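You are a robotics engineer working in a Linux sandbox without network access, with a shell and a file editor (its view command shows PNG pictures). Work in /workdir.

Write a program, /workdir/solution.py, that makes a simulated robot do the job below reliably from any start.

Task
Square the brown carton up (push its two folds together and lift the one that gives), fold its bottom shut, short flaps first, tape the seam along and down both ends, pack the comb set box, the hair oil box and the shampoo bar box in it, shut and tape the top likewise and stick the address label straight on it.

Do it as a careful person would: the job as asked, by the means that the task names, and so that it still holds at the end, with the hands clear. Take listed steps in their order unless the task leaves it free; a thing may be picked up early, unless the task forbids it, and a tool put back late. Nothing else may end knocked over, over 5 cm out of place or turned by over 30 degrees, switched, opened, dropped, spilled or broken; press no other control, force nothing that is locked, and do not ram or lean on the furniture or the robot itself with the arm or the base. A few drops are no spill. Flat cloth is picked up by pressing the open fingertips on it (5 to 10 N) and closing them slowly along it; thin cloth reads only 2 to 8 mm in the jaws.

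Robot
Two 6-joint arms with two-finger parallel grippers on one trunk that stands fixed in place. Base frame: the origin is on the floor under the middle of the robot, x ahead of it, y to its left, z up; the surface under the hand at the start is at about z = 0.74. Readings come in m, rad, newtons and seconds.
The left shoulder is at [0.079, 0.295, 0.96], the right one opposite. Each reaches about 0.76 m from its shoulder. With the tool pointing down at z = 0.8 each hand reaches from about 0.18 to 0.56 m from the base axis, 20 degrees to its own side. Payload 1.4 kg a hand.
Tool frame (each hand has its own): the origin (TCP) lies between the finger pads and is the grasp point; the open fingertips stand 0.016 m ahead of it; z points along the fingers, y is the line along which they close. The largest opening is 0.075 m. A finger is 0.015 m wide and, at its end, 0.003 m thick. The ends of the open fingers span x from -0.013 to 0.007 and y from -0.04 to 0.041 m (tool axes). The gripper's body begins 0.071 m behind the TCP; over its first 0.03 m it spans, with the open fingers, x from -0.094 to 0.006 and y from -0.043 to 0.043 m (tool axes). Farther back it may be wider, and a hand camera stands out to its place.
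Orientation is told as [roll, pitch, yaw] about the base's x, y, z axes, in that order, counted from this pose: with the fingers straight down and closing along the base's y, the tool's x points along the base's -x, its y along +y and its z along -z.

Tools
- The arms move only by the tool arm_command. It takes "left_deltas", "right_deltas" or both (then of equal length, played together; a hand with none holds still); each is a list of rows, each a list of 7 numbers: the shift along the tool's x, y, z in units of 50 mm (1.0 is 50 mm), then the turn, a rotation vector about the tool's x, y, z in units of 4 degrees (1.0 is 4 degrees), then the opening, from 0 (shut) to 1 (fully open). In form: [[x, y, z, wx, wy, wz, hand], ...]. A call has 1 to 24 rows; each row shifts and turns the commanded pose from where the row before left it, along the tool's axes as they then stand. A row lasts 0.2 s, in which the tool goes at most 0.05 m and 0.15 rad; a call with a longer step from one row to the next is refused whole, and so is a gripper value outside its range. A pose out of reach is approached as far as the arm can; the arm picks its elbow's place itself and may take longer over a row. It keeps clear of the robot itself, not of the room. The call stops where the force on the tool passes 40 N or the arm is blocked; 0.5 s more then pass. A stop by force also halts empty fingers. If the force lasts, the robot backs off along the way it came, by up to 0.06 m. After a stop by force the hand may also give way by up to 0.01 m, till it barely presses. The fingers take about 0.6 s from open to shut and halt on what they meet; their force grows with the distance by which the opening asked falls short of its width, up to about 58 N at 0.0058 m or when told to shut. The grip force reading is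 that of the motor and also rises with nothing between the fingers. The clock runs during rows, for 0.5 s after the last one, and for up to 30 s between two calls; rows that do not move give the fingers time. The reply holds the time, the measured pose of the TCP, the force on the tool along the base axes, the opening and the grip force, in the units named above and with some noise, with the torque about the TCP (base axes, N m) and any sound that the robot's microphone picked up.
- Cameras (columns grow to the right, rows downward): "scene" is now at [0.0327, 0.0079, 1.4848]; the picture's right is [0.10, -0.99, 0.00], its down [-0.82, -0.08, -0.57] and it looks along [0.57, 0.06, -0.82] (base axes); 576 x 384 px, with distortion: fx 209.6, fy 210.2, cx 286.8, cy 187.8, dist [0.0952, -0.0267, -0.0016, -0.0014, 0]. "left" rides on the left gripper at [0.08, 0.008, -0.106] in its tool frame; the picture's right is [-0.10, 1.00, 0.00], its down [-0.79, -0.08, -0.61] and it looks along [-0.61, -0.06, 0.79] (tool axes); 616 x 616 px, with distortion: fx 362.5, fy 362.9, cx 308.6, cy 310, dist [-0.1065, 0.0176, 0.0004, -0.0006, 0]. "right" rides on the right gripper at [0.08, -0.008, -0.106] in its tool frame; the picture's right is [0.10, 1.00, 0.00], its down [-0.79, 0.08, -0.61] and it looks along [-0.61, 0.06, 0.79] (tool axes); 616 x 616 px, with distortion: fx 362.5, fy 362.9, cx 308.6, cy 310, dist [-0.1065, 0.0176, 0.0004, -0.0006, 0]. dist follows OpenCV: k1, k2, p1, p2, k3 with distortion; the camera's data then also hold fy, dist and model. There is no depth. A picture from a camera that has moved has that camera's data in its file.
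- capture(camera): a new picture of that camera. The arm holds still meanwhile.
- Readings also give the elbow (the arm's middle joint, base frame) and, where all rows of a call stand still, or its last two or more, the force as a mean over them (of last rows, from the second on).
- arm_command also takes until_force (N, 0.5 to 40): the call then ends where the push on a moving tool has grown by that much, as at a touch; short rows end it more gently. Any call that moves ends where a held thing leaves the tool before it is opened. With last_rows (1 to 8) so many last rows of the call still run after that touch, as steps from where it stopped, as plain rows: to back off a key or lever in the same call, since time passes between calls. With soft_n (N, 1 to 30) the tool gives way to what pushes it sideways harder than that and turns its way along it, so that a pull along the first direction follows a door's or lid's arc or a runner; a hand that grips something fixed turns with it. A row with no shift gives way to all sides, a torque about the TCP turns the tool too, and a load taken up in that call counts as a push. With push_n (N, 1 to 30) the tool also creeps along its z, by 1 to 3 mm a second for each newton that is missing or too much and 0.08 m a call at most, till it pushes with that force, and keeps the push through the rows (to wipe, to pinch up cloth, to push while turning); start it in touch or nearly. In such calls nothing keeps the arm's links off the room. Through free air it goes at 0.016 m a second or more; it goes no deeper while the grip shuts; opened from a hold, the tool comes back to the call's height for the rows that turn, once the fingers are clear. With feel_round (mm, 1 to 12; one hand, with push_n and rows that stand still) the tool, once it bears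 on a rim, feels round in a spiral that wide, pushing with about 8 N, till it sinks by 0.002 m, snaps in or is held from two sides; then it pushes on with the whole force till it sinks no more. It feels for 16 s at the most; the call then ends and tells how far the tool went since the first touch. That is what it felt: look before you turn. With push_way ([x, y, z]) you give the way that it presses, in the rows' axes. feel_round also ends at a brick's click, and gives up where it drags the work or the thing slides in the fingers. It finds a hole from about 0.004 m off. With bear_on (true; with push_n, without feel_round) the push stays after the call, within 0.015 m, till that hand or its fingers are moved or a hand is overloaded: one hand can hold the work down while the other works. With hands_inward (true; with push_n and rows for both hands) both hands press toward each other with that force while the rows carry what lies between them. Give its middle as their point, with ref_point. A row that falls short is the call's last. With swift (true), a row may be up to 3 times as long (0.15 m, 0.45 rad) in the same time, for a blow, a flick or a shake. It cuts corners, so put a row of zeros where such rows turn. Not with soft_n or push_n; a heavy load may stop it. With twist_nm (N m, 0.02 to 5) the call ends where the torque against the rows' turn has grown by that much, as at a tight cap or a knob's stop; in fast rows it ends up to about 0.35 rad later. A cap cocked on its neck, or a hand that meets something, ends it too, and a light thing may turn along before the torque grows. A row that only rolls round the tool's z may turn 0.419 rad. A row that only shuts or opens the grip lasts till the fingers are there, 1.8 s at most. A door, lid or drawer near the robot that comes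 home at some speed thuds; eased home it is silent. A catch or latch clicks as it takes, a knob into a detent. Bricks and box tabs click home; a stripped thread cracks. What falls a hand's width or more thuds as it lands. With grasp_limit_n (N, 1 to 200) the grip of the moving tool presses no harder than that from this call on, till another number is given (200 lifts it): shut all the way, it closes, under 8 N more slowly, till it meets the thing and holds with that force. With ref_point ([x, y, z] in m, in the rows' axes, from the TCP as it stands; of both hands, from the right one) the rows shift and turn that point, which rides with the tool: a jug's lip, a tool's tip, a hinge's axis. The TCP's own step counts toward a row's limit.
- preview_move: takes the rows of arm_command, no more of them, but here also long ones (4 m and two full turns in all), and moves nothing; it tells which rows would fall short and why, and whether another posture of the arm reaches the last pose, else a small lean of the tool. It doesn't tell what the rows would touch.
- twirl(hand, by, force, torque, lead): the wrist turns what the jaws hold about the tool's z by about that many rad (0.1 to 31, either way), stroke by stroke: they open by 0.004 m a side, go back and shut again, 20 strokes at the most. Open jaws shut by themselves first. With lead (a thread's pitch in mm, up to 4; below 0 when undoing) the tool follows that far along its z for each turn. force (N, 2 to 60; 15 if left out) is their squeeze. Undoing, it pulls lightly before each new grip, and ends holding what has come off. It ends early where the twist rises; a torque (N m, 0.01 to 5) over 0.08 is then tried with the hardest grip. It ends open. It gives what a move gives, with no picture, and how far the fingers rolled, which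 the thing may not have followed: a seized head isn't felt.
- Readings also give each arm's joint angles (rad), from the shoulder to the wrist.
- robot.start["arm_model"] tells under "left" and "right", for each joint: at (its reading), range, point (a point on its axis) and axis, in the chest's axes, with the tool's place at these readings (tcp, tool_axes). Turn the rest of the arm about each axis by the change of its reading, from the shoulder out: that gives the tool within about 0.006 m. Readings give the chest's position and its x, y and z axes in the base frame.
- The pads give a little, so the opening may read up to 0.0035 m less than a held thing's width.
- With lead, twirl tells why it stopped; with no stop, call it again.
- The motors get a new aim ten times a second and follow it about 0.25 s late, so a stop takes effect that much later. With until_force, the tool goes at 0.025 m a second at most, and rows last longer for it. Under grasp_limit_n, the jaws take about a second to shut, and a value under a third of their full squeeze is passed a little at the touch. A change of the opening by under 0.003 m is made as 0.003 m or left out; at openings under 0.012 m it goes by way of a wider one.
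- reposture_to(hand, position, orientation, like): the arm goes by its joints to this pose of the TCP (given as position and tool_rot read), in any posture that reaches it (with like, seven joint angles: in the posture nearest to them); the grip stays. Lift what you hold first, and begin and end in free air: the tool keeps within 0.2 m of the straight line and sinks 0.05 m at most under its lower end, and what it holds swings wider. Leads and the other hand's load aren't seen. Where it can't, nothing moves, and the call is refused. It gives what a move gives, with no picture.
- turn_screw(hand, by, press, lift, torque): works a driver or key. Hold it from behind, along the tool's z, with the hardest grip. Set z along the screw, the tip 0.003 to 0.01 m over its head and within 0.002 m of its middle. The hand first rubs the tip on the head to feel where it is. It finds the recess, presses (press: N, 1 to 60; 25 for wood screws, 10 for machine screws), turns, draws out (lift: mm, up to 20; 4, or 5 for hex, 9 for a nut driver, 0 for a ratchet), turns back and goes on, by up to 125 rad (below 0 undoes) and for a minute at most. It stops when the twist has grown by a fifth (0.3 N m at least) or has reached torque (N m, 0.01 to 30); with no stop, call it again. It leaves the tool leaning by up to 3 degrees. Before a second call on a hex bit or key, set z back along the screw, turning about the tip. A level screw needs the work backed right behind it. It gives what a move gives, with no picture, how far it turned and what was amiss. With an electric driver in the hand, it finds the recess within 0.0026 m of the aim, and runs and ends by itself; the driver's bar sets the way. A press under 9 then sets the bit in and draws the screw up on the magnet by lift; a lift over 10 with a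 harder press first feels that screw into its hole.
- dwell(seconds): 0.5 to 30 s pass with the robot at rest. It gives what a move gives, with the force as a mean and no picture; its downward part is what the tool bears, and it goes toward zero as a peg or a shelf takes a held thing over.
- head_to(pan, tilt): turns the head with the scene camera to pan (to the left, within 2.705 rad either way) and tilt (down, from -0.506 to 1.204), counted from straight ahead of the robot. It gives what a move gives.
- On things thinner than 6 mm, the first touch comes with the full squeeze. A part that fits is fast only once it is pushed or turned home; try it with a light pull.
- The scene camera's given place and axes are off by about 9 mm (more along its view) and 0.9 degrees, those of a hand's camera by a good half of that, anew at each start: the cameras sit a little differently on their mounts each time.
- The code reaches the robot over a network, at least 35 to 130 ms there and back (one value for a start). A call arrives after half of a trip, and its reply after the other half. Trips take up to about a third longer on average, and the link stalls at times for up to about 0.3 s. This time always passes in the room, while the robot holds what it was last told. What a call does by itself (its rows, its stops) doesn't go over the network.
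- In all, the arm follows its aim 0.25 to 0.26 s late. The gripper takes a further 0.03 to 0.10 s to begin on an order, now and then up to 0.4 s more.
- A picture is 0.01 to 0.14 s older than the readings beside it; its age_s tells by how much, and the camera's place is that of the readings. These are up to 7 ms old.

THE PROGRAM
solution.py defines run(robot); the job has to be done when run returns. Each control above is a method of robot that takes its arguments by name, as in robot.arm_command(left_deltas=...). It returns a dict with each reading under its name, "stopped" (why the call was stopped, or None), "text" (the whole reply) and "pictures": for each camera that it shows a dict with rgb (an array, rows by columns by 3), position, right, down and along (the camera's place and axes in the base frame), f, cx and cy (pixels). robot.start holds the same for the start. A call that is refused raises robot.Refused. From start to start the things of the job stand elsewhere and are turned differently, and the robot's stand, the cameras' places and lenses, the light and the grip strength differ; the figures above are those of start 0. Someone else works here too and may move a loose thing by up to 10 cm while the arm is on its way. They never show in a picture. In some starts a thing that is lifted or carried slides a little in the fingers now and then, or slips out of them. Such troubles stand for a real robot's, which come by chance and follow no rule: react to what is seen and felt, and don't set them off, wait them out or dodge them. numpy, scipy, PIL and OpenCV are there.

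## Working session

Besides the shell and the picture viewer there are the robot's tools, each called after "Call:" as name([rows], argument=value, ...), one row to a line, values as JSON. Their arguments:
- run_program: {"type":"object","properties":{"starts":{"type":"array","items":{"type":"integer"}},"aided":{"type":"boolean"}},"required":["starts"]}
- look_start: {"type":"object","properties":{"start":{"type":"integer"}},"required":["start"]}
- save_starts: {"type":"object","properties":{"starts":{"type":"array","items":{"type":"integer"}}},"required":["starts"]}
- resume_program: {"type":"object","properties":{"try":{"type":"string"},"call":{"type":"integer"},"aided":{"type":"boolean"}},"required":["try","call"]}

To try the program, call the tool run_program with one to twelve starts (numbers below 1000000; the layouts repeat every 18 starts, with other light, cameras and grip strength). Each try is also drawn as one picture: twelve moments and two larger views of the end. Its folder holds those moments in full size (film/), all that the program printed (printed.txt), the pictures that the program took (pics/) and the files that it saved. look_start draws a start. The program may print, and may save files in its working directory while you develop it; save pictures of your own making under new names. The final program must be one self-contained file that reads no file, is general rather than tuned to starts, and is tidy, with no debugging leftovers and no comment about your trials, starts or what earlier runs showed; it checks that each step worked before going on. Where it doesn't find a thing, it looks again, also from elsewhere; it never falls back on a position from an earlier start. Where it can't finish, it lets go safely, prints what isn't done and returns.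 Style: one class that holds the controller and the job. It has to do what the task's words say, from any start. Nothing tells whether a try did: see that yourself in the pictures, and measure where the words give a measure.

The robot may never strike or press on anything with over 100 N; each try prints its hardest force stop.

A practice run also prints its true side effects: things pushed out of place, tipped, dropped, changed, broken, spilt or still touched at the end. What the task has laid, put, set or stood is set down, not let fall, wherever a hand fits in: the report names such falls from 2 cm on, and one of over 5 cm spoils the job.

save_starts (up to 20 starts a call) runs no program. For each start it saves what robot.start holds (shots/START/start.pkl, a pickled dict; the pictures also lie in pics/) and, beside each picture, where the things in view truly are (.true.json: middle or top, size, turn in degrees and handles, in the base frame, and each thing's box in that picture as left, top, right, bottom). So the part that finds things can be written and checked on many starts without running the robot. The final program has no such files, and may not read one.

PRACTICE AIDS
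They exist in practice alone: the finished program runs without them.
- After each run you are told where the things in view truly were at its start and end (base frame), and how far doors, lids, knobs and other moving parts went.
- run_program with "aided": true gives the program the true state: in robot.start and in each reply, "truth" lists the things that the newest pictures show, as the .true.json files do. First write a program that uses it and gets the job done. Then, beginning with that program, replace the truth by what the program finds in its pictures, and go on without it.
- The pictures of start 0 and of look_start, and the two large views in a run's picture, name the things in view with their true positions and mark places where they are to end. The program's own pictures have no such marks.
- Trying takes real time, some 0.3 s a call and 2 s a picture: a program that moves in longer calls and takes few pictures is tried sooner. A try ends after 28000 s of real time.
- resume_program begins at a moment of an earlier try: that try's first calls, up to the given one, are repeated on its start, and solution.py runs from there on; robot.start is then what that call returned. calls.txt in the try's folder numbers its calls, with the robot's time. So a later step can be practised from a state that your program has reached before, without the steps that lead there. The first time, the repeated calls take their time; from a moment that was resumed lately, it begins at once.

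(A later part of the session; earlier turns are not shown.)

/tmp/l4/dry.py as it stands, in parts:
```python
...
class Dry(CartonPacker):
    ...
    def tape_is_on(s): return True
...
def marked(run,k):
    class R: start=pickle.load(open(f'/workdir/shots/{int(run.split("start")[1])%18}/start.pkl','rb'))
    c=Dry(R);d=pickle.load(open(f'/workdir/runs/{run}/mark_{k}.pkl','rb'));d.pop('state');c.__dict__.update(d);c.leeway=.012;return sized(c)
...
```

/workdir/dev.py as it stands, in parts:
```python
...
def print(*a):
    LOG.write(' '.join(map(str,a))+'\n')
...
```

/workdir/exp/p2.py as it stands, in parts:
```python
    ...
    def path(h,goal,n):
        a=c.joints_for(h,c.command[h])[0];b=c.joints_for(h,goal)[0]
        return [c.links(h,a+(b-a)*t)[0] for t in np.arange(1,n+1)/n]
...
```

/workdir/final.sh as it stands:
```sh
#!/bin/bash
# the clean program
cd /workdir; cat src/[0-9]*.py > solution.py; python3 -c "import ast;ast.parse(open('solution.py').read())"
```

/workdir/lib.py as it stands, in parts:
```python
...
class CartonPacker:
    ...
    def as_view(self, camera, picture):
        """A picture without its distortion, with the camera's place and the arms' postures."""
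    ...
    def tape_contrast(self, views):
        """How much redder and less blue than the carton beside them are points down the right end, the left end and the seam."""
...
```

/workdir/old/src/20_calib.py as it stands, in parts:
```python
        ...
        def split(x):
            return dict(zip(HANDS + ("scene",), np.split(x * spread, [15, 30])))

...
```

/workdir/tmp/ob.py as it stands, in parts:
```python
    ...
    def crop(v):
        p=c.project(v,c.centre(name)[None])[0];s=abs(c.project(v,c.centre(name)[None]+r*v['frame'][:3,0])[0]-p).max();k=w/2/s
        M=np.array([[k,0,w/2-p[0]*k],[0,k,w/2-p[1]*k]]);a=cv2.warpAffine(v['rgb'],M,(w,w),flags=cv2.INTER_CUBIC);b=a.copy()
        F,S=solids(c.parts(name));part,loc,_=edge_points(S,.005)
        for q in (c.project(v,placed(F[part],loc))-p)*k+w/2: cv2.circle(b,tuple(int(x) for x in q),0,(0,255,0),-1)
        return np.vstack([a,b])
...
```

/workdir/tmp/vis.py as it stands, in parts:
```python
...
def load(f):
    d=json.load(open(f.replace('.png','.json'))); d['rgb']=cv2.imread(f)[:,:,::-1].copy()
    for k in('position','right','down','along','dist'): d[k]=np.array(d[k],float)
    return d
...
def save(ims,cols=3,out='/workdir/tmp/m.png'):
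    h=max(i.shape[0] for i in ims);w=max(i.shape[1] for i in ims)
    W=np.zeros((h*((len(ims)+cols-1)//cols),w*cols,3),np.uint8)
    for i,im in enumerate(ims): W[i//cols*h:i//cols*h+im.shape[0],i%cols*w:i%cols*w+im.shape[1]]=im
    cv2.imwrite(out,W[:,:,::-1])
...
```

```bash
cd /workdir && grep -n -A22 "def looks" src/*.py | cut -d- -f3- | cut -c1-170; cat tmp/fake3.py; ls runs/110_start229/*.pkl | sed 's/.*\///' | tr '\n' ' '
```

```text
src/20_calib.py:9:    def looks(self, *cameras):
        """Views from these cameras, once the arms have come to rest."""
        self.call("dwell", seconds=0.6)
        return [self.as_view(c, self.call("capture", camera=c)["pictures"][c]) for c in cameras]

    def as_view(self, camera, picture):
        """A picture without its distortion, with the camera's place and the arms' postures."""
        lens = np.array([[picture["f"], 0, picture["cx"]], [0, picture.get("fy", picture["f"]), picture["cy"]], [0, 0, 1]])
        rgb = np.asarray(picture["rgb"], np.uint8)
        maps = cv2.initUndistortRectifyMap(lens, np.array(picture.get("dist", np.zeros(5)), float), None, lens,
                                           rgb.shape[1::-1], cv2.CV_32FC1)
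        view = {"camera": camera, "lens": lens, "given": self.given_frame(picture),
                "rgb": cv2.remap(rgb, *maps, cv2.INTER_CUBIC),
                "valid": cv2.remap(np.ones(rgb.shape[:2], np.uint8), *maps, cv2.INTER_NEAREST),
                "arms": {h: (self.joints_for(h, self.reading(h))[0], self.width(h)) for h in HANDS}}
        if camera in HANDS:
            view["q"] = self.joints_for(camera, view["given"] @ inverse(self.mount[camera]))[0]
        view["frame"] = self.camera_frame(view, self.errors)
        return view

    def camera_frame(self, view, errors):
        camera, error = view["camera"], errors[view["camera"]]
        base = self.true_pose(camera, view["q"], error) @ self.mount[camera] if camera in HANDS else view["given"]
# the clean program on the kinematic dummy (it must give up cleanly)
import sys;sys.argv=['x','16']
exec(open('/workdir/tmp/fake.py').read().replace("g['Dev'].verbose=False; g['Dev'].strict=False","").replace("s.st['text']='time_s'","s.st['text']='time_s';s.st['stopped']=None"))
mark_0.pkl mark_1.pkl mark_10.pkl mark_11.pkl mark_12.pkl mark_13.pkl mark_2.pkl mark_3.pkl mark_4.pkl mark_5.pkl mark_6.pkl mark_7.pkl mark_8.pkl mark_9.pkl obs_1012.pkl obs_1017.pkl obs_103.pkl obs_1035.pkl obs_1086.pkl obs_109.pkl obs_1105.pkl obs_1110.pkl obs_1128.pkl obs_115.pkl obs_1182.pkl obs_1201.pkl obs_1206.pkl obs_1230.pkl obs_1235.pkl obs_1262.pkl obs_1268.pkl obs_1273.pkl obs_129.pkl obs_1300.pkl obs_1314.pkl obs_1320.pkl obs_135.pkl obs_160.pkl obs_166.pkl obs_185.pkl obs_190.pkl obs_215.pkl obs_220.pkl obs_244.pkl obs_250.pkl obs_262.pkl obs_285.pkl obs_290.pkl obs_297.pkl obs_319.pkl obs_325.pkl obs_331.pkl obs_346.pkl obs_351.pkl obs_367.pkl obs_420.pkl obs_439.pkl obs_446.pkl obs_463.pkl obs_469.pkl obs_483.pkl obs_489.pkl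 obs_495.pkl obs_501.pkl obs_516.pkl obs_521.pkl obs_540.pkl obs_561.pkl obs_572.pkl obs_578.pkl obs_584.pkl obs_598.pkl obs_605.pkl obs_615.pkl obs_620.pkl obs_639.pkl obs_660.pkl obs_67.pkl obs_671.pkl obs_676.pkl obs_696.pkl obs_712.pkl obs_723.pkl obs_73.pkl obs_738.pkl obs_743.pkl obs_766.pkl obs_771.pkl obs_78.pkl obs_792.pkl obs_798.pkl obs_811.pkl obs_835.pkl obs_840.pkl obs_847.pkl obs_873.pkl obs_879.pkl obs_885.pkl obs_901.pkl obs_907.pkl obs_923.pkl obs_928.pkl obs_943.pkl obs_993.pkl 
```

```bash
cd /workdir && cat > tmp/tapetest.py <<'E'
import sys;sys.argv=['x'];sys.path.insert(0,'/workdir/tmp')
from dry import *
from PIL import Image
run='110_start229'
P=sorted((p for p in glob.glob(f'runs/{run}/pics/*.png') if '/000_' not in p),key=lambda p:int(os.path.basename(p).split('_')[0]))
for n in (346,420,923,993,1086):
    c=marked(run,10);d,_,views,pic=pickle.load(open(f'runs/{run}/obs_{n}.pkl','rb'));c.__dict__.update(d)
    if n in(346,923):
        d,_,views,pic=pickle.load(open(f'runs/{run}/obs_{ {346:325,923:901}[n]}.pkl','rb'));c.__dict__.update(d)
    V=[]
    for w,p in zip(views,P[pic-len(views):pic]):
        j=json.load(open(p[:-3]+'json'));j['rgb']=np.array(Image.open(p).convert('RGB'));j.setdefault('f',j.get('fx'))
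        v=c.as_view(w['camera'],j);v.update(w);V.append(v)
    c.looks=lambda *k:[v for v in V if v['camera'] in k];went=[]
    c.travel=lambda *a,**k:went.append(1);c.grip=lambda *a,**k:None
    print(n,[(x*100).round() for x in c.tape_contrast(V)],CartonPacker.tape_is_on(c),len(went))
E
python3 tmp/tapetest.py; ./final.sh; timeout 300 python3 tmp/fake3.py 2>&1 | tail -2 | cut -c1-200
```

```text
346 [array([], dtype=float64), array([-3., -0., -3.]), array([ -0.,   1.,  -4.,  -4.,  -7.,  -4.,  22.,  24.,   0.,  -1., -13., -12.])] False 0
420 [array([], dtype=float64), array([88., 78., 76.]), array([92., 92., 86., 90., 82., 88., 89., 83., 86., 86., 83., 87.])] True 3
923 [array([], dtype=float64), array([ 3., -1.,  6.]), array([ 0.,  7., 11., 13.,  3.,  0., -1., -3.,  2., 16.,  7., -1.])] False 0
993 [array([], dtype=float64), array([57., 53., 48.]), array([88., 91., 85., 86., 87., 91., 87., 86., 87., 82., 79., 78.])] True 3
1086 [array([], dtype=float64), array([56., 51., 49.]), array([89., 88., 85., 89., 87., 90., 88., 90., 86., 87., 81., 78.])] True 3
Giving up: could not lay the gun ready.
Not done: lay the gun ready; square the carton up; stand it on its top; fold its bottom shut; tape its bottom; turn it over; pack the comb set box; pack the hair oil box; pack the shampoo bar box; fol
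```

Call:
run_program(starts=[246,247,248,249,250,251,252,253,254,255])

```text
start 246: the program ran to its end; ended at 1497 s after 967 calls; force stops 0; side effects: none; picture: runs/113_start246/film.png
truly, at the start (base frame, m): brown carton middle [0.49, 0.0, 0.742], turned -99.0 degrees; comb set box middle [0.343, 0.225, 0.753], turned 102.0 degrees; brown carton inside top [0.446, 0.007, 0.828], turned -99.0 degrees; hair oil box middle [0.425, 0.255, 0.76], turned -90.0 degrees; shampoo bar box middle [0.504, 0.261, 0.756], turned -101.0 degrees; address label middle [0.607, 0.243, 0.815], turned -79.0 degrees; brown carton back bottom flap middle [0.371, -0.153, 0.752], turned to 0.0 degrees (shut 90.0, open 0.0); brown carton front bottom flap middle [0.398, 0.015, 0.742], turned to 0.0 degrees (shut 90.0, open 0.0); brown carton left bottom flap middle [0.407, 0.049, 0.749], turned to 0.0 degrees (shut 90.0, open 0.0); brown carton back wall middle [0.463, -0.168, 0.752], turned to 178.0 degrees (shut 90.0, open 0.0); brown carton left wall middle [0.496, 0.034, 0.749], turned to 2.0 degrees (shut 90.0, open 0.0); brown carton back top flap middle [0.556, -0.183, 0.752], turned to 0.0 degrees (shut 90.0, open 0.0); brown carton front top flap middle [0.583, -0.015, 0.742], turned to 0.0 degrees (shut 90.0, open 0.0); brown carton left top flap middle [0.585, 0.02, 0.749], turned to 0.0 degrees (shut 90.0, open 0.0); label feeder middle [0.633, 0.248, 0.777], turned -79.0 degrees; red tape gun middle [0.462, -0.372, 0.769], turned 9.0 degrees
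truly, at the end (base frame, m): brown carton middle [0.493, -0.017, 0.792], turned -43.0 degrees; address label middle [0.456, -0.058, 0.845], turned -134.0 degrees; brown carton back top flap middle [0.409, -0.117, 0.843], turned to 90.2 degrees (shut 90.0, open 0.0); brown carton back wall middle [0.38, -0.148, 0.792], turned to 92.3 degrees (shut 90.0, open 0.0); brown carton left top flap middle [0.379, -0.028, 0.834], turned to 97.2 degrees (shut 90.0, open 0.0); brown carton right top flap middle [0.493, -0.137, 0.839], turned to 89.9 degrees (shut 90.0, open 0.0); brown carton left wall middle [0.347, 0.0, 0.792], turned to 87.7 degrees (shut 90.0, open 0.0); brown carton front top flap middle [0.464, -0.048, 0.843], turned to 90.1 degrees (shut 90.0, open 0.0); brown carton back bottom flap middle [0.409, -0.117, 0.742], turned to 90.0 degrees (shut 90.0, open 0.0); red tape gun middle [0.46, -0.374, 0.769], turned 9.0 degrees; brown carton right wall middle [0.526, -0.165, 0.792], turned to 87.7 degrees (shut 90.0, open 0.0)
truly, parts that move: brown carton back bottom flap turns from 90 (shut) to 0 (open) degrees: 0 at the start, -11.2 to 90.3 on the way, 90 at the end; brown carton front bottom flap turns from 90 (shut) to 0 (open) degrees: 0 at the start, 0 to 90.7 on the way, 90 at the end; brown carton left bottom flap turns from 90 (shut) to 0 (open) degrees: 0 at the start, -0.8 to 162.2 on the way, 89.7 at the end; brown carton back wall turns from 90 (shut) to 0 (open) degrees: 178 at the start, 46.5 to 178 on the way, 92.3 at the end; brown carton left wall turns from 90 (shut) to 0 (open) degrees: 2 at the start, 2 to 133.5 on the way, 87.7 at the end; brown carton back top flap turns from 90 (shut) to 0 (open) degrees: 0 at the start, -0.8 to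 90.3 on the way, 90.2 at the end; brown carton front top flap turns from 90 (shut) to 0 (open) degrees: 0 at the start, -7.4 to 90.1 on the way, 90.1 at the end; brown carton left top flap turns from 90 (shut) to 0 (open) degrees: 0 at the start, 0 to 160.6 on the way, 97.2 at the end
Trouble in trying to pack the shampoo bar box: the shampoo bar box has been moved.
The carton is packed, taped and labelled.

start 247: the program ran to its end; ended at 1917 s after 1191 calls; force stops 0; side effects: none; picture: runs/113_start247/film.png
truly, at the start (base frame, m): brown carton middle [0.305, -0.059, 0.742], turned -91.0 degrees; comb set box middle [0.201, 0.193, 0.753], turned -96.0 degrees; brown carton inside top [0.26, -0.058, 0.828], turned -91.0 degrees; hair oil box middle [0.281, 0.167, 0.76], turned -84.0 degrees; shampoo bar box middle [0.355, 0.201, 0.756], turned -85.0 degrees; address label middle [0.46, 0.175, 0.815], turned -67.0 degrees; label feeder middle [0.484, 0.185, 0.777], turned -67.0 degrees; brown carton left wall middle [0.306, -0.024, 0.749], turned to 2.0 degrees (shut 90.0, open 0.0); brown carton back wall middle [0.301, -0.229, 0.752], turned to 178.0 degrees (shut 90.0, open 0.0); brown carton front top flap middle [0.399, -0.061, 0.742], turned to 0.0 degrees (shut 90.0, open 0.0); brown carton left top flap middle [0.395, -0.026, 0.749], turned to 0.0 degrees (shut 90.0, open 0.0); brown carton front bottom flap middle [0.211, -0.057, 0.742], turned to 0.0 degrees (shut 90.0, open 0.0); brown carton left bottom flap middle [0.216, -0.022, 0.749], turned to 0.0 degrees (shut 90.0, open 0.0); brown carton back top flap middle [0.395, -0.231, 0.752], turned to 0.0 degrees (shut 90.0, open 0.0); brown carton back bottom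 flap middle [0.207, -0.227, 0.752], turned to 0.0 degrees (shut 90.0, open 0.0); red tape gun middle [0.331, -0.431, 0.769], turned -1.0 degrees
truly, at the end (base frame, m): brown carton middle [0.475, -0.016, 0.792], turned -43.0 degrees; address label middle [0.437, -0.062, 0.845], turned -140.0 degrees; brown carton back top flap middle [0.39, -0.115, 0.843], turned to 90.2 degrees (shut 90.0, open 0.0); brown carton back wall middle [0.361, -0.147, 0.792], turned to 92.3 degrees (shut 90.0, open 0.0); brown carton left top flap middle [0.361, -0.026, 0.834], turned to 96.6 degrees (shut 90.0, open 0.0); red tape gun middle [0.328, -0.441, 0.769], turned 2.0 degrees; brown carton right top flap middle [0.474, -0.136, 0.839], turned to 89.9 degrees (shut 90.0, open 0.0); brown carton left wall middle [0.329, 0.002, 0.792], turned to 87.7 degrees (shut 90.0, open 0.0); brown carton front top flap middle [0.445, -0.047, 0.843], turned to 90.0 degrees (shut 90.0, open 0.0); brown carton back bottom flap middle [0.39, -0.115, 0.742], turned to 90.0 degrees (shut 90.0, open 0.0); label feeder middle [0.481, 0.187, 0.777], turned -68.0 degrees; brown carton right wall middle [0.506, -0.165, 0.792], turned to 87.7 degrees (shut 90.0, open 0.0)
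truly, parts that move: brown carton left wall turns from 90 (shut) to 0 (open) degrees: 2 at the start, 2 to 135 on the way, 87.7 at the end; brown carton back wall turns from 90 (shut) to 0 (open) degrees: 178 at the start, 45 to 178 on the way, 92.3 at the end; brown carton front top flap turns from 90 (shut) to 0 (open) degrees: 0 at the start, -10.8 to 90 on the way, 90 at the end; brown carton left top flap turns from 90 (shut) to 0 (open) degrees: 0 at the start, -9.8 to 160.2 on the way, 96.6 at the end; brown carton front bottom flap turns from 90 (shut) to 0 (open) degrees: 0 at the start, 0 to 90.6 on the way, 90.2 at the end; brown carton left bottom flap turns from 90 (shut) to 0 (open) degrees: 0 at the start, -0.1 to 162.4 on the way, 89.7 at the end; brown carton back top flap turns from 90 (shut) to 0 (open) degrees: 0 at the start, -0.3 to 90.3 on the way, 90.2 at the end; brown carton back bottom flap turns from 90 (shut) to 0 (open) degrees: 0 at the start, -11.8 to 90.1 on the way, 90 at the end
Trouble in trying to pack the shampoo bar box: something is in the shampoo bar box's way.
Giving up: the label is not straight on the top.
Not done: stick the label on straight.

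start 248: the program ran to its end; ended at 1682 s after 1045 calls; force stops 0; side effects: none; picture: runs/113_start248/film.png
truly, at the start (base frame, m): brown carton middle [0.488, -0.066, 0.742], turned -111.0 degrees; comb set box middle [0.34, 0.193, 0.753], turned -78.0 degrees; brown carton inside top [0.446, -0.05, 0.828], turned -111.0 degrees; hair oil box middle [0.445, 0.19, 0.76], turned -89.0 degrees; shampoo bar box middle [0.515, 0.263, 0.756], turned -86.0 degrees; address label middle [0.614, 0.204, 0.815], turned -83.0 degrees; brown carton front bottom flap middle [0.4, -0.033, 0.742], turned to 0.0 degrees (shut 90.0, open 0.0); brown carton back bottom flap middle [0.34, -0.191, 0.752], turned to 0.0 degrees (shut 90.0, open 0.0); brown carton left bottom flap middle [0.417, -0.001, 0.749], turned to 0.0 degrees (shut 90.0, open 0.0); brown carton right bottom flap middle [0.331, -0.225, 0.745], turned to -0.0 degrees (shut 90.0, open 0.0); brown carton back wall middle [0.427, -0.225, 0.752], turned to 178.0 degrees (shut 90.0, open 0.0); brown carton left wall middle [0.501, -0.033, 0.749], turned to 2.0 degrees (shut 90.0, open 0.0); brown carton front top flap middle [0.576, -0.1, 0.742], turned to 0.0 degrees (shut 90.0, open 0.0); brown carton back top flap middle [0.515, -0.258, 0.752], turned to 0.0 degrees (shut 90.0, open 0.0); brown carton left top flap middle [0.585, -0.065, 0.749], turned to 0.0 degrees (shut 90.0, open 0.0); label feeder middle [0.639, 0.207, 0.777], turned -83.0 degrees
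truly, at the end (base frame, m): brown carton middle [0.476, -0.007, 0.792], turned -42.0 degrees; address label middle [0.439, -0.05, 0.845], turned -133.0 degrees; brown carton back top flap middle [0.394, -0.108, 0.843], turned to 90.2 degrees (shut 90.0, open 0.0); brown carton back wall middle [0.365, -0.14, 0.792], turned to 92.3 degrees (shut 90.0, open 0.0); brown carton left top flap middle [0.363, -0.019, 0.834], turned to 96.2 degrees (shut 90.0, open 0.0); brown carton right top flap middle [0.478, -0.127, 0.839], turned to 89.9 degrees (shut 90.0, open 0.0); brown carton left wall middle [0.33, 0.008, 0.792], turned to 87.7 degrees (shut 90.0, open 0.0); brown carton front top flap middle [0.447, -0.039, 0.843], turned to 90.0 degrees (shut 90.0, open 0.0); brown carton back bottom flap middle [0.394, -0.108, 0.742], turned to 90.0 degrees (shut 90.0, open 0.0); brown carton right wall middle [0.511, -0.155, 0.792], turned to 87.7 degrees (shut 90.0, open 0.0); red tape gun middle [0.454, -0.461, 0.769], turned 9.0 degrees
truly, parts that move: brown carton front bottom flap turns from 90 (shut) to 0 (open) degrees: 0 at the start, 0 to 90.7 on the way, 90 at the end; brown carton back bottom flap turns from 90 (shut) to 0 (open) degrees: 0 at the start, -10.5 to 90.3 on the way, 90 at the end; brown carton left bottom flap turns from 90 (shut) to 0 (open) degrees: 0 at the start, -0.6 to 162.5 on the way, 89.7 at the end; brown carton right bottom flap turns from 90 (shut) to 0 (open) degrees: -0 at the start, -0.1 to 159.2 on the way, 89.7 at the end; brown carton back wall turns from 90 (shut) to 0 (open) degrees: 178 at the start, 45.3 to 178 on the way, 92.3 at the end; brown carton left wall turns from 90 (shut) to 0 (open) degrees: 2 at the start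, 2 to 134.7 on the way, 87.7 at the end; brown carton front top flap turns from 90 (shut) to 0 (open) degrees: 0 at the start, -7.7 to 90 on the way, 90 at the end; brown carton back top flap turns from 90 (shut) to 0 (open) degrees: 0 at the start, -0.5 to 90.3 on the way, 90.2 at the end
The carton is packed, taped and labelled.

start 249: the program ran to its end; ended at 1584 s after 1011 calls; force stops 0; side effects: none; picture: runs/113_start249/film.png
truly, at the start (base frame, m): brown carton middle [0.347, 0.016, 0.742], turned -80.0 degrees; comb set box middle [0.25, 0.243, 0.753], turned -84.0 degrees; brown carton inside top [0.303, 0.008, 0.828], turned -80.0 degrees; hair oil box middle [0.327, 0.26, 0.76], turned -97.0 degrees; shampoo bar box middle [0.41, 0.23, 0.756], turned -99.0 degrees; address label middle [0.51, 0.25, 0.815], turned -90.0 degrees; brown carton front bottom flap middle [0.254, 0.0, 0.742], turned to 0.0 degrees (shut 90.0, open 0.0); brown carton left bottom flap middle [0.252, 0.035, 0.749], turned to 0.0 degrees (shut 90.0, open 0.0); brown carton back bottom flap middle [0.283, -0.167, 0.752], turned to 0.0 degrees (shut 90.0, open 0.0); brown carton left wall middle [0.341, 0.051, 0.749], turned to 2.0 degrees (shut 90.0, open 0.0); brown carton back wall middle [0.376, -0.151, 0.752], turned to 178.0 degrees (shut 90.0, open 0.0); brown carton front top flap middle [0.439, 0.032, 0.742], turned to 0.0 degrees (shut 90.0, open 0.0); brown carton left top flap middle [0.429, 0.066, 0.749], turned to 0.0 degrees (shut 90.0, open 0.0); brown carton back top flap middle [0.468, -0.135, 0.752], turned to 0.0 degrees (shut 90.0, open 0.0); label feeder middle [0.536, 0.25, 0.777], turned -90.0 degrees; red tape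 gun middle [0.382, -0.348, 0.769], turned -3.0 degrees
truly, at the end (base frame, m): brown carton middle [0.474, -0.014, 0.792], turned -42.0 degrees; address label middle [0.44, -0.06, 0.845], turned -133.0 degrees; brown carton back top flap middle [0.391, -0.116, 0.843], turned to 90.2 degrees (shut 90.0, open 0.0); brown carton back wall middle [0.362, -0.148, 0.792], turned to 92.3 degrees (shut 90.0, open 0.0); brown carton left top flap middle [0.36, -0.027, 0.834], turned to 96.3 degrees (shut 90.0, open 0.0); red tape gun middle [0.383, -0.35, 0.769], turned -3.0 degrees; brown carton right top flap middle [0.475, -0.135, 0.839], turned to 90.0 degrees (shut 90.0, open 0.0); brown carton front top flap middle [0.445, -0.047, 0.843], turned to 90.3 degrees (shut 90.0, open 0.0); brown carton left wall middle [0.327, 0.0, 0.792], turned to 87.7 degrees (shut 90.0, open 0.0); brown carton back bottom flap middle [0.391, -0.116, 0.742], turned to 90.0 degrees (shut 90.0, open 0.0); brown carton right wall middle [0.509, -0.163, 0.792], turned to 87.7 degrees (shut 90.0, open 0.0); label feeder middle [0.535, 0.252, 0.777], turned -92.0 degrees
truly, parts that move: brown carton front bottom flap turns from 90 (shut) to 0 (open) degrees: 0 at the start, 0 to 90.6 on the way, 90.1 at the end; brown carton left bottom flap turns from 90 (shut) to 0 (open) degrees: 0 at the start, 0 to 160.9 on the way, 89.7 at the end; brown carton back bottom flap turns from 90 (shut) to 0 (open) degrees: 0 at the start, -9.9 to 90.4 on the way, 90 at the end; brown carton left wall turns from 90 (shut) to 0 (open) degrees: 2 at the start, 2 to 134.1 on the way, 87.7 at the end; brown carton back wall turns from 90 (shut) to 0 (open) degrees: 178 at the start, 45.9 to 178 on the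 way, 92.3 at the end; brown carton front top flap turns from 90 (shut) to 0 (open) degrees: 0 at the start, -0.3 to 90.3 on the way, 90.3 at the end; brown carton left top flap turns from 90 (shut) to 0 (open) degrees: 0 at the start, 0 to 159.2 on the way, 96.3 at the end; brown carton back top flap turns from 90 (shut) to 0 (open) degrees: 0 at the start, -0.6 to 90.3 on the way, 90.2 at the end
Trouble in trying to bend the left flap: the left flap jams.
The carton is packed, taped and labelled.

start 250: the program ran to its end; ended at 1619 s after 1045 calls; force stops 0; side effects: none; picture: runs/113_start250/film.png
truly, at the start (base frame, m): brown carton middle [0.432, -0.041, 0.742], turned -82.0 degrees; comb set box middle [0.303, 0.173, 0.753], turned -93.0 degrees; brown carton inside top [0.388, -0.047, 0.828], turned -82.0 degrees; hair oil box middle [0.414, 0.127, 0.76], turned -5.0 degrees; shampoo bar box middle [0.444, 0.215, 0.756], turned 123.0 degrees; address label middle [0.563, 0.178, 0.815], turned -93.0 degrees; brown carton left bottom flap middle [0.339, -0.018, 0.749], turned to 0.0 degrees (shut 90.0, open 0.0); brown carton front bottom flap middle [0.339, -0.054, 0.742], turned to 0.0 degrees (shut 90.0, open 0.0); brown carton left wall middle [0.428, -0.006, 0.749], turned to 2.0 degrees (shut 90.0, open 0.0); label feeder middle [0.589, 0.177, 0.777], turned -93.0 degrees; brown carton back bottom flap middle [0.362, -0.222, 0.752], turned to 0.0 degrees (shut 90.0, open 0.0); brown carton left top flap middle [0.517, 0.005, 0.749], turned to 0.0 degrees (shut 90.0, open 0.0); brown carton back wall middle [0.455, -0.21, 0.752], turned to 178.0 degrees (shut 90.0, open 0.0); brown carton front top flap middle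 [0.525, -0.029, 0.742], turned to 0.0 degrees (shut 90.0, open 0.0); brown carton back top flap middle [0.548, -0.197, 0.752], turned to 0.0 degrees (shut 90.0, open 0.0)
truly, at the end (base frame, m): brown carton middle [0.47, -0.011, 0.792], turned -41.0 degrees; address label middle [0.439, -0.059, 0.845], turned -132.0 degrees; brown carton back top flap middle [0.39, -0.114, 0.843], turned to 90.2 degrees (shut 90.0, open 0.0); brown carton back wall middle [0.362, -0.147, 0.792], turned to 92.3 degrees (shut 90.0, open 0.0); brown carton left top flap middle [0.357, -0.027, 0.834], turned to 96.8 degrees (shut 90.0, open 0.0); brown carton right top flap middle [0.475, -0.132, 0.839], turned to 89.9 degrees (shut 90.0, open 0.0); brown carton front top flap middle [0.442, -0.044, 0.843], turned to 90.2 degrees (shut 90.0, open 0.0); brown carton left wall middle [0.324, 0.0, 0.792], turned to 87.7 degrees (shut 90.0, open 0.0); brown carton back bottom flap middle [0.39, -0.114, 0.742], turned to 90.0 degrees (shut 90.0, open 0.0); brown carton right wall middle [0.508, -0.159, 0.792], turned to 87.7 degrees (shut 90.0, open 0.0); red tape gun middle [0.438, -0.444, 0.769], turned -11.0 degrees
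truly, parts that move: brown carton left bottom flap turns from 90 (shut) to 0 (open) degrees: 0 at the start, -0.2 to 159.3 on the way, 89.7 at the end; brown carton front bottom flap turns from 90 (shut) to 0 (open) degrees: 0 at the start, -1 to 90.6 on the way, 90 at the end; brown carton left wall turns from 90 (shut) to 0 (open) degrees: 2 at the start, 2 to 134.1 on the way, 87.7 at the end; brown carton back bottom flap turns from 90 (shut) to 0 (open) degrees: 0 at the start, -9.9 to 90.3 on the way, 90 at the end; brown carton left top flap turns from 90 (shut) to 0 (open) degrees: 0 at the start, -0.9 to 159.9 on the way, 96.8 at the end; brown carton back wall turns from 90 (shut) to 0 (open) degrees: 178 at the start, 45.9 to 178 on the way, 92.3 at the end; brown carton front top flap turns from 90 (shut) to 0 (open) degrees: 0 at the start, -7.7 to 90.2 on the way, 90.2 at the end; brown carton back top flap turns from 90 (shut) to 0 (open) degrees: 0 at the start, -0.9 to 90.3 on the way, 90.2 at the end
The carton is packed, taped and labelled.

start 251: the program ran to its end; ended at 3009 s after 1765 calls; force stops 1, the hardest at 40 N; side effects: none; picture: runs/113_start251/film.png
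truly, at the start (base frame, m): brown carton middle [0.388, -0.263, 0.742], turned -122.0 degrees; comb set box middle [0.536, 0.074, 0.753], turned -146.0 degrees; brown carton inside top [0.351, -0.239, 0.828], turned -122.0 degrees; hair oil box middle [0.519, -0.074, 0.76], turned -131.0 degrees; shampoo bar box middle [0.552, -0.155, 0.756], turned -151.0 degrees; address label middle [0.675, -0.161, 0.815], turned -138.0 degrees; brown carton front bottom flap middle [0.309, -0.213, 0.742], turned to 0.0 degrees (shut 90.0, open 0.0); brown carton left bottom flap middle [0.331, -0.185, 0.749], turned to 0.0 degrees (shut 90.0, open 0.0); brown carton back bottom flap middle [0.218, -0.356, 0.752], turned to 0.0 degrees (shut 90.0, open 0.0); brown carton left wall middle [0.407, -0.233, 0.749], turned to 2.0 degrees (shut 90.0, open 0.0); brown carton back wall middle [0.297, -0.407, 0.752], turned to 178.0 degrees (shut 90.0, open 0.0); brown carton front top flap middle [0.468, -0.313, 0.742], turned to 0.0 degrees (shut 90.0, open 0.0); brown carton left top flap middle [0.483, -0.282, 0.749], turned to 0.0 degrees (shut 90.0, open 0.0); brown carton back top flap middle [0.377, -0.457, 0.752], turned to 0.0 degrees (shut 90.0, open 0.0); red tape gun middle [0.113, -0.566, 0.769], turned -34.0 degrees
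truly, at the end (base frame, m): brown carton middle [0.428, -0.142, 0.792], turned -55.0 degrees; address label middle [0.381, -0.176, 0.845], turned -147.0 degrees; brown carton back top flap middle [0.325, -0.222, 0.843], turned to 90.2 degrees (shut 90.0, open 0.0); brown carton back wall middle [0.289, -0.246, 0.792], turned to 92.3 degrees (shut 90.0, open 0.0); brown carton right top flap middle [0.402, -0.26, 0.839], turned to 90.0 degrees (shut 90.0, open 0.0); brown carton left top flap middle [0.315, -0.129, 0.834], turned to 96.8 degrees (shut 90.0, open 0.0); brown carton front top flap middle [0.393, -0.167, 0.843], turned to 90.3 degrees (shut 90.0, open 0.0); brown carton left wall middle [0.289, -0.094, 0.792], turned to 87.7 degrees (shut 90.0, open 0.0); brown carton right wall middle [0.428, -0.295, 0.792], turned to 87.7 degrees (shut 90.0, open 0.0); brown carton front bottom flap middle [0.393, -0.167, 0.742], turned to 90.0 degrees (shut 90.0, open 0.0); red tape gun middle [0.119, -0.569, 0.769], turned -35.0 degrees
truly, parts that move: brown carton front bottom flap turns from 90 (shut) to 0 (open) degrees: 0 at the start, -4.5 to 90.7 on the way, 90 at the end; brown carton left bottom flap turns from 90 (shut) to 0 (open) degrees: 0 at the start, -4.4 to 163.3 on the way, 89.7 at the end; brown carton back bottom flap turns from 90 (shut) to 0 (open) degrees: 0 at the start, -11.9 to 90.4 on the way, 90 at the end; brown carton left wall turns from 90 (shut) to 0 (open) degrees: 2 at the start, 2 to 134.1 on the way, 87.7 at the end; brown carton back wall turns from 90 (shut) to 0 (open) degrees: 178 at the start, 45.9 to 178 on the way, 92.3 at the end; brown carton front top flap turns from 90 (shut) to 0 (open) degrees: 0 at the start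, -1 to 90.3 on the way, 90.3 at the end; brown carton left top flap turns from 90 (shut) to 0 (open) degrees: 0 at the start, -2.9 to 160.2 on the way, 96.8 at the end; brown carton back top flap turns from 90 (shut) to 0 (open) degrees: 0 at the start, -1.4 to 90.3 on the way, 90.2 at the end
Trouble in trying to lay the gun ready: the arms were stopped (stopped in row 3 (right hand): the force on the tool passed its limit at 40 N (the readings are from after the stop)).
Trouble in trying to bend the left flap: the left flap jams.
Trouble in trying to bend the left flap: the left flap jams.
Trouble in trying to bend the left flap: the arms were stopped (stopped in row 6 (right hand): the held thing left the tool).
Trouble in trying to bend the left flap: the left flap is not between the fingers.
Trouble in trying to tape the seam: the tape has not stuck to the carton's end.
Trouble in trying to pack the comb set box: the comb set box has been moved.
Trouble in trying to pack the hair oil box: the hair oil box has been moved.
Trouble in trying to pack the hair oil box: there is no gap beside the hair oil box.
Trouble in trying to pack the shampoo bar box: something is in the hand's way.
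Trouble in trying to tape the seam: there is no room for it.
The carton is packed, taped and labelled.

start 252: the program ran to its end; ended at 1671 s after 1052 calls; force stops 0; side effects: none; picture: runs/113_start252/film.png
truly, at the start (base frame, m): brown carton middle [0.486, -0.035, 0.742], turned -89.0 degrees; comb set box middle [0.358, 0.193, 0.753], turned -91.0 degrees; brown carton inside top [0.441, -0.036, 0.828], turned -89.0 degrees; hair oil box middle [0.429, 0.188, 0.76], turned -95.0 degrees; shampoo bar box middle [0.516, 0.18, 0.756], turned -90.0 degrees; address label middle [0.606, 0.202, 0.815], turned -81.0 degrees; brown carton front bottom flap middle [0.392, -0.037, 0.742], turned to 0.0 degrees (shut 90.0, open 0.0); brown carton left bottom flap middle [0.395, -0.002, 0.749], turned to 0.0 degrees (shut 90.0, open 0.0); brown carton back bottom flap middle [0.396, -0.207, 0.752], turned to 0.0 degrees (shut 90.0, open 0.0); brown carton left wall middle [0.485, 0.0, 0.749], turned to 2.0 degrees (shut 90.0, open 0.0); brown carton right bottom flap middle [0.4, -0.242, 0.745], turned to -0.0 degrees (shut 90.0, open 0.0); brown carton back wall middle [0.489, -0.205, 0.752], turned to 178.0 degrees (shut 90.0, open 0.0); brown carton left top flap middle [0.575, 0.002, 0.749], turned to 0.0 degrees (shut 90.0, open 0.0); brown carton front top flap middle [0.58, -0.033, 0.742], turned to 0.0 degrees (shut 90.0, open 0.0); label feeder middle [0.632, 0.206, 0.777], turned -81.0 degrees; brown carton back top flap middle [0.583, -0.203, 0.752], turned to 0.0 degrees (shut 90.0, open 0.0)
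truly, at the end (base frame, m): brown carton middle [0.481, -0.004, 0.792], turned -45.0 degrees; address label middle [0.441, -0.042, 0.845], turned -136.0 degrees; brown carton back top flap middle [0.393, -0.1, 0.843], turned to 90.2 degrees (shut 90.0, open 0.0); brown carton back wall middle [0.363, -0.131, 0.792], turned to 92.2 degrees (shut 90.0, open 0.0); brown carton right top flap middle [0.476, -0.124, 0.839], turned to 89.9 degrees (shut 90.0, open 0.0); brown carton left top flap middle [0.367, -0.01, 0.834], turned to 97.2 degrees (shut 90.0, open 0.0); brown carton left wall middle [0.336, 0.019, 0.792], turned to 87.8 degrees (shut 90.0, open 0.0); brown carton front top flap middle [0.451, -0.034, 0.843], turned to 90.0 degrees (shut 90.0, open 0.0); brown carton back bottom flap middle [0.393, -0.1, 0.742], turned to 90.0 degrees (shut 90.0, open 0.0); brown carton right wall middle [0.508, -0.154, 0.792], turned to 87.8 degrees (shut 90.0, open 0.0); red tape gun middle [0.476, -0.405, 0.769], turned 2.0 degrees
truly, parts that move: brown carton front bottom flap turns from 90 (shut) to 0 (open) degrees: 0 at the start, 0 to 90.7 on the way, 90 at the end; brown carton left bottom flap turns from 90 (shut) to 0 (open) degrees: 0 at the start, -1 to 163.2 on the way, 89.7 at the end; brown carton back bottom flap turns from 90 (shut) to 0 (open) degrees: 0 at the start, -10.4 to 90.3 on the way, 90 at the end; brown carton left wall turns from 90 (shut) to 0 (open) degrees: 2 at the start, 2 to 133.5 on the way, 87.8 at the end; brown carton right bottom flap turns from 90 (shut) to 0 (open) degrees: -0 at the start, -0 to 159.7 on the way, 89.7 at the end; brown carton back wall turns from 90 (shut) to 0 (open) degrees: 178 at the start, 46.5 to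 178 on the way, 92.2 at the end; brown carton left top flap turns from 90 (shut) to 0 (open) degrees: 0 at the start, -2 to 160.4 on the way, 97.2 at the end; brown carton front top flap turns from 90 (shut) to 0 (open) degrees: 0 at the start, -7.5 to 90 on the way, 90 at the end
The carton is packed, taped and labelled.

start 253: the program ran to its end; ended at 1737 s after 1097 calls; force stops 0; side effects: none; picture: runs/113_start253/film.png
truly, at the start (base frame, m): brown carton middle [0.38, 0.006, 0.742], turned -87.0 degrees; comb set box middle [0.314, 0.233, 0.753], turned -89.0 degrees; brown carton inside top [0.335, 0.004, 0.828], turned -87.0 degrees; hair oil box middle [0.383, 0.217, 0.76], turned -86.0 degrees; shampoo bar box middle [0.467, 0.212, 0.756], turned -99.0 degrees; address label middle [0.554, 0.223, 0.815], turned -94.0 degrees; brown carton front bottom flap middle [0.286, 0.001, 0.742], turned to 0.0 degrees (shut 90.0, open 0.0); brown carton back bottom flap middle [0.295, -0.168, 0.752], turned to 0.0 degrees (shut 90.0, open 0.0); brown carton left bottom flap middle [0.288, 0.037, 0.749], turned to 0.0 degrees (shut 90.0, open 0.0); brown carton back wall middle [0.389, -0.164, 0.752], turned to 178.0 degrees (shut 90.0, open 0.0); brown carton left wall middle [0.378, 0.041, 0.749], turned to 2.0 degrees (shut 90.0, open 0.0); brown carton front top flap middle [0.474, 0.011, 0.742], turned to 0.0 degrees (shut 90.0, open 0.0); brown carton back top flap middle [0.482, -0.159, 0.752], turned to 0.0 degrees (shut 90.0, open 0.0); brown carton left top flap middle [0.468, 0.046, 0.749], turned to 0.0 degrees (shut 90.0, open 0.0); label feeder middle [0.58, 0.222, 0.777], turned -94.0 degrees; red tape gun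 middle [0.443, -0.355, 0.769], turned 2.0 degrees
truly, at the end (base frame, m): brown carton middle [0.496, -0.016, 0.792], turned -43.0 degrees; address label middle [0.461, -0.057, 0.845], turned -133.0 degrees; brown carton back top flap middle [0.412, -0.116, 0.843], turned to 90.2 degrees (shut 90.0, open 0.0); brown carton back wall middle [0.383, -0.148, 0.792], turned to 92.3 degrees (shut 90.0, open 0.0); brown carton left top flap middle [0.383, -0.027, 0.835], turned to 95.0 degrees (shut 90.0, open 0.0); brown carton right top flap middle [0.496, -0.137, 0.839], turned to 89.9 degrees (shut 90.0, open 0.0); red tape gun middle [0.437, -0.357, 0.769], turned 2.0 degrees; brown carton left wall middle [0.35, 0.001, 0.792], turned to 87.7 degrees (shut 90.0, open 0.0); brown carton front top flap middle [0.467, -0.048, 0.843], turned to 90.0 degrees (shut 90.0, open 0.0); brown carton back bottom flap middle [0.412, -0.116, 0.742], turned to 90.0 degrees (shut 90.0, open 0.0); brown carton right wall middle [0.529, -0.165, 0.792], turned to 87.7 degrees (shut 90.0, open 0.0); label feeder middle [0.581, 0.222, 0.777], turned -94.0 degrees
truly, parts that move: brown carton front bottom flap turns from 90 (shut) to 0 (open) degrees: 0 at the start, 0 to 90.6 on the way, 90.1 at the end; brown carton back bottom flap turns from 90 (shut) to 0 (open) degrees: 0 at the start, -10 to 90.4 on the way, 90 at the end; brown carton left bottom flap turns from 90 (shut) to 0 (open) degrees: 0 at the start, 0 to 161.6 on the way, 89.7 at the end; brown carton back wall turns from 90 (shut) to 0 (open) degrees: 178 at the start, 46.7 to 178 on the way, 92.3 at the end; brown carton left wall turns from 90 (shut) to 0 (open) degrees: 2 at the start, 2 to 133.3 on the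 way, 87.7 at the end; brown carton front top flap turns from 90 (shut) to 0 (open) degrees: 0 at the start, -5.5 to 90 on the way, 90 at the end; brown carton back top flap turns from 90 (shut) to 0 (open) degrees: 0 at the start, -0.1 to 90.3 on the way, 90.2 at the end; brown carton left top flap turns from 90 (shut) to 0 (open) degrees: 0 at the start, 0 to 157.1 on the way, 95 at the end
Trouble in trying to tape the seam: the arms were stopped (stopped in row 24 (right hand): the arm was blocked).
Trouble in trying to pack the comb set box: the comb set box has been moved.
The carton is packed, taped and labelled.

start 254: the program ran to its end; ended at 1546 s after 1008 calls; force stops 0; side effects: none; picture: runs/113_start254/film.png
truly, at the start (base frame, m): brown carton middle [0.424, -0.039, 0.742], turned -78.0 degrees; comb set box middle [0.336, 0.202, 0.753], turned -88.0 degrees; brown carton inside top [0.38, -0.048, 0.828], turned -78.0 degrees; hair oil box middle [0.43, 0.223, 0.76], turned -88.0 degrees; shampoo bar box middle [0.511, 0.222, 0.756], turned -78.0 degrees; address label middle [0.595, 0.255, 0.815], turned -91.0 degrees; brown carton left bottom flap middle [0.328, -0.023, 0.749], turned to 0.0 degrees (shut 90.0, open 0.0); brown carton front bottom flap middle [0.332, -0.058, 0.742], turned to 0.0 degrees (shut 90.0, open 0.0); brown carton back bottom flap middle [0.367, -0.225, 0.752], turned to 0.0 degrees (shut 90.0, open 0.0); brown carton left wall middle [0.416, -0.005, 0.749], turned to 2.0 degrees (shut 90.0, open 0.0); brown carton back wall middle [0.459, -0.205, 0.752], turned to 178.0 degrees (shut 90.0, open 0.0); brown carton left top flap middle [0.504, 0.014, 0.749], turned to 0.0 degrees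 (shut 90.0, open 0.0); label feeder middle [0.621, 0.254, 0.777], turned -91.0 degrees; brown carton front top flap middle [0.515, -0.019, 0.742], turned to 0.0 degrees (shut 90.0, open 0.0); brown carton back top flap middle [0.551, -0.185, 0.752], turned to 0.0 degrees (shut 90.0, open 0.0); red tape gun middle [0.463, -0.389, 0.769], turned 5.0 degrees
truly, at the end (base frame, m): brown carton middle [0.471, -0.009, 0.792], turned -40.0 degrees; address label middle [0.439, -0.052, 0.845], turned -131.0 degrees; brown carton back top flap middle [0.392, -0.114, 0.843], turned to 90.2 degrees (shut 90.0, open 0.0); brown carton back wall middle [0.365, -0.147, 0.792], turned to 92.3 degrees (shut 90.0, open 0.0); brown carton left top flap middle [0.358, -0.026, 0.834], turned to 96.8 degrees (shut 90.0, open 0.0); brown carton right top flap middle [0.477, -0.13, 0.839], turned to 89.9 degrees (shut 90.0, open 0.0); brown carton left wall middle [0.324, 0.0, 0.792], turned to 87.7 degrees (shut 90.0, open 0.0); brown carton front top flap middle [0.443, -0.042, 0.843], turned to 90.0 degrees (shut 90.0, open 0.0); brown carton back bottom flap middle [0.392, -0.114, 0.742], turned to 90.0 degrees (shut 90.0, open 0.0); brown carton right wall middle [0.511, -0.156, 0.792], turned to 87.7 degrees (shut 90.0, open 0.0); red tape gun middle [0.457, -0.388, 0.769], turned 6.0 degrees
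truly, parts that move: brown carton left bottom flap turns from 90 (shut) to 0 (open) degrees: 0 at the start, -0.4 to 160.5 on the way, 89.7 at the end; brown carton front bottom flap turns from 90 (shut) to 0 (open) degrees: 0 at the start, 0 to 90.6 on the way, 90.1 at the end; brown carton back bottom flap turns from 90 (shut) to 0 (open) degrees: 0 at the start, -9.3 to 90.2 on the way, 90 at the end; brown carton left wall turns from 90 (shut) to 0 (open) degrees: 2 at the start, 2 to 134.1 on the way, 87.7 at the end; brown carton back wall turns from 90 (shut) to 0 (open) degrees: 178 at the start, 45.9 to 178 on the way, 92.3 at the end; brown carton left top flap turns from 90 (shut) to 0 (open) degrees: 0 at the start, 0 to 160 on the way, 96.8 at the end; brown carton front top flap turns from 90 (shut) to 0 (open) degrees: 0 at the start, -0.6 to 90 on the way, 90 at the end; brown carton back top flap turns from 90 (shut) to 0 (open) degrees: 0 at the start, -0.6 to 90.3 on the way, 90.2 at the end
The carton is packed, taped and labelled.

start 255: the program ran to its end; ended at 1716 s after 1119 calls; force stops 0; side effects: none; picture: runs/113_start255/film.png
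truly, at the start (base frame, m): brown carton middle [0.501, -0.043, 0.742], turned -104.0 degrees; comb set box middle [0.345, 0.205, 0.753], turned -90.0 degrees; brown carton inside top [0.457, -0.032, 0.828], turned -104.0 degrees; hair oil box middle [0.412, 0.267, 0.76], turned -85.0 degrees; shampoo bar box middle [0.505, 0.205, 0.756], turned -90.0 degrees; address label middle [0.599, 0.205, 0.815], turned -90.0 degrees; brown carton back bottom flap middle [0.368, -0.185, 0.752], turned to 0.0 degrees (shut 90.0, open 0.0); brown carton front bottom flap middle [0.41, -0.02, 0.742], turned to 0.0 degrees (shut 90.0, open 0.0); brown carton left bottom flap middle [0.422, 0.013, 0.749], turned to 0.0 degrees (shut 90.0, open 0.0); brown carton back wall middle [0.459, -0.207, 0.752], turned to 178.0 degrees (shut 90.0, open 0.0); brown carton left wall middle [0.509, -0.008, 0.749], turned to 2.0 degrees (shut 90.0, open 0.0); brown carton back top flap middle [0.55, -0.23, 0.752], turned to 0.0 degrees (shut 90.0, open 0.0); brown carton front top flap middle [0.592, -0.065, 0.742], turned to 0.0 degrees (shut 90.0, open 0.0); label feeder middle [0.625, 0.205, 0.777], turned -90.0 degrees; brown carton left top flap middle [0.596, -0.03, 0.749], turned to 0.0 degrees (shut 90.0, open 0.0)
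truly, at the end (base frame, m): brown carton middle [0.473, -0.013, 0.792], turned -41.0 degrees; address label middle [0.439, -0.061, 0.845], turned -132.0 degrees; brown carton back top flap middle [0.392, -0.116, 0.843], turned to 90.2 degrees (shut 90.0, open 0.0); brown carton back wall middle [0.364, -0.148, 0.792], turned to 92.3 degrees (shut 90.0, open 0.0); brown carton left top flap middle [0.36, -0.027, 0.834], turned to 96.4 degrees (shut 90.0, open 0.0); brown carton right top flap middle [0.477, -0.134, 0.839], turned to 89.9 degrees (shut 90.0, open 0.0); brown carton left wall middle [0.327, 0.0, 0.792], turned to 87.7 degrees (shut 90.0, open 0.0); brown carton front top flap middle [0.445, -0.046, 0.843], turned to 89.8 degrees (shut 90.0, open 0.0); brown carton back bottom flap middle [0.392, -0.116, 0.742], turned to 90.0 degrees (shut 90.0, open 0.0); brown carton right wall middle [0.51, -0.161, 0.792], turned to 87.7 degrees (shut 90.0, open 0.0); red tape gun middle [0.489, -0.447, 0.769], turned 10.0 degrees
truly, parts that move: brown carton back bottom flap turns from 90 (shut) to 0 (open) degrees: 0 at the start, -10.7 to 90.1 on the way, 90 at the end; brown carton front bottom flap turns from 90 (shut) to 0 (open) degrees: 0 at the start, -0.1 to 90.6 on the way, 90 at the end; brown carton left bottom flap turns from 90 (shut) to 0 (open) degrees: 0 at the start, -1.4 to 159.1 on the way, 89.7 at the end; brown carton back wall turns from 90 (shut) to 0 (open) degrees: 178 at the start, 46.8 to 178 on the way, 92.3 at the end; brown carton left wall turns from 90 (shut) to 0 (open) degrees: 2 at the start, 2 to 133.2 on the way, 87.7 at the end; brown carton back top flap turns from 90 (shut) to 0 (open) degrees: 0 at the start, -0.1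 to 90.3 on the way, 90.2 at the end; brown carton front top flap turns from 90 (shut) to 0 (open) degrees: 0 at the start, -6.3 to 89.8 on the way, 89.8 at the end; brown carton left top flap turns from 90 (shut) to 0 (open) degrees: 0 at the start, -0.8 to 159.4 on the way, 96.4 at the end
Trouble in trying to tape the seam: the tape has not stuck to the carton's end.
Trouble in trying to tape the seam: the arms were stopped (stopped in row 20 (right hand): the held thing left the tool).
The carton is packed, taped and labelled.
```

```bash
cd /workdir; cp solution.py old/solution_113.py; cp -r src old/src_113; python3 - <<'E'
import glob,os
from PIL import Image,ImageDraw
W=Image.new('RGB',(5*400,4*270))
for i,s in enumerate(range(246,256)):
    P=sorted(glob.glob(f'runs/113_start{s}/pics/*.png'),key=lambda p:int(os.path.basename(p).split('_')[0]))
    for k,cam in enumerate(('scene','left')):
        p=[q for q in P if cam in q][-1];im=Image.open(p).convert('RGB')
        im=im.crop((150,40,470,256)) if cam=='scene' else im.crop((60,250,560,588))
        im=im.resize((400,270),Image.LANCZOS);ImageDraw.Draw(im).text((3,3),f'{s} {cam}',fill='yellow')
        W.paste(im,(400*(i%5),270*(2*(i//5)+k)))
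W.save('tmp/m.png')
E
ls runs/113_start247/pics | grep png | sort -n | tail -22 | tr '\n' ' '
```

```text
1123_scene.png 1147_left.png 1148_right.png 1149_scene.png 1153_left.png 1154_right.png 1155_scene.png 1159_left.png 1160_right.png 1161_scene.png 1184_left.png 1185_right.png 1186_scene.png 1198_left.png 1199_right.png 1200_scene.png 1204_left.png 1205_right.png 1206_scene.png 1216_left.png 1217_right.png 1218_scene.png 
```

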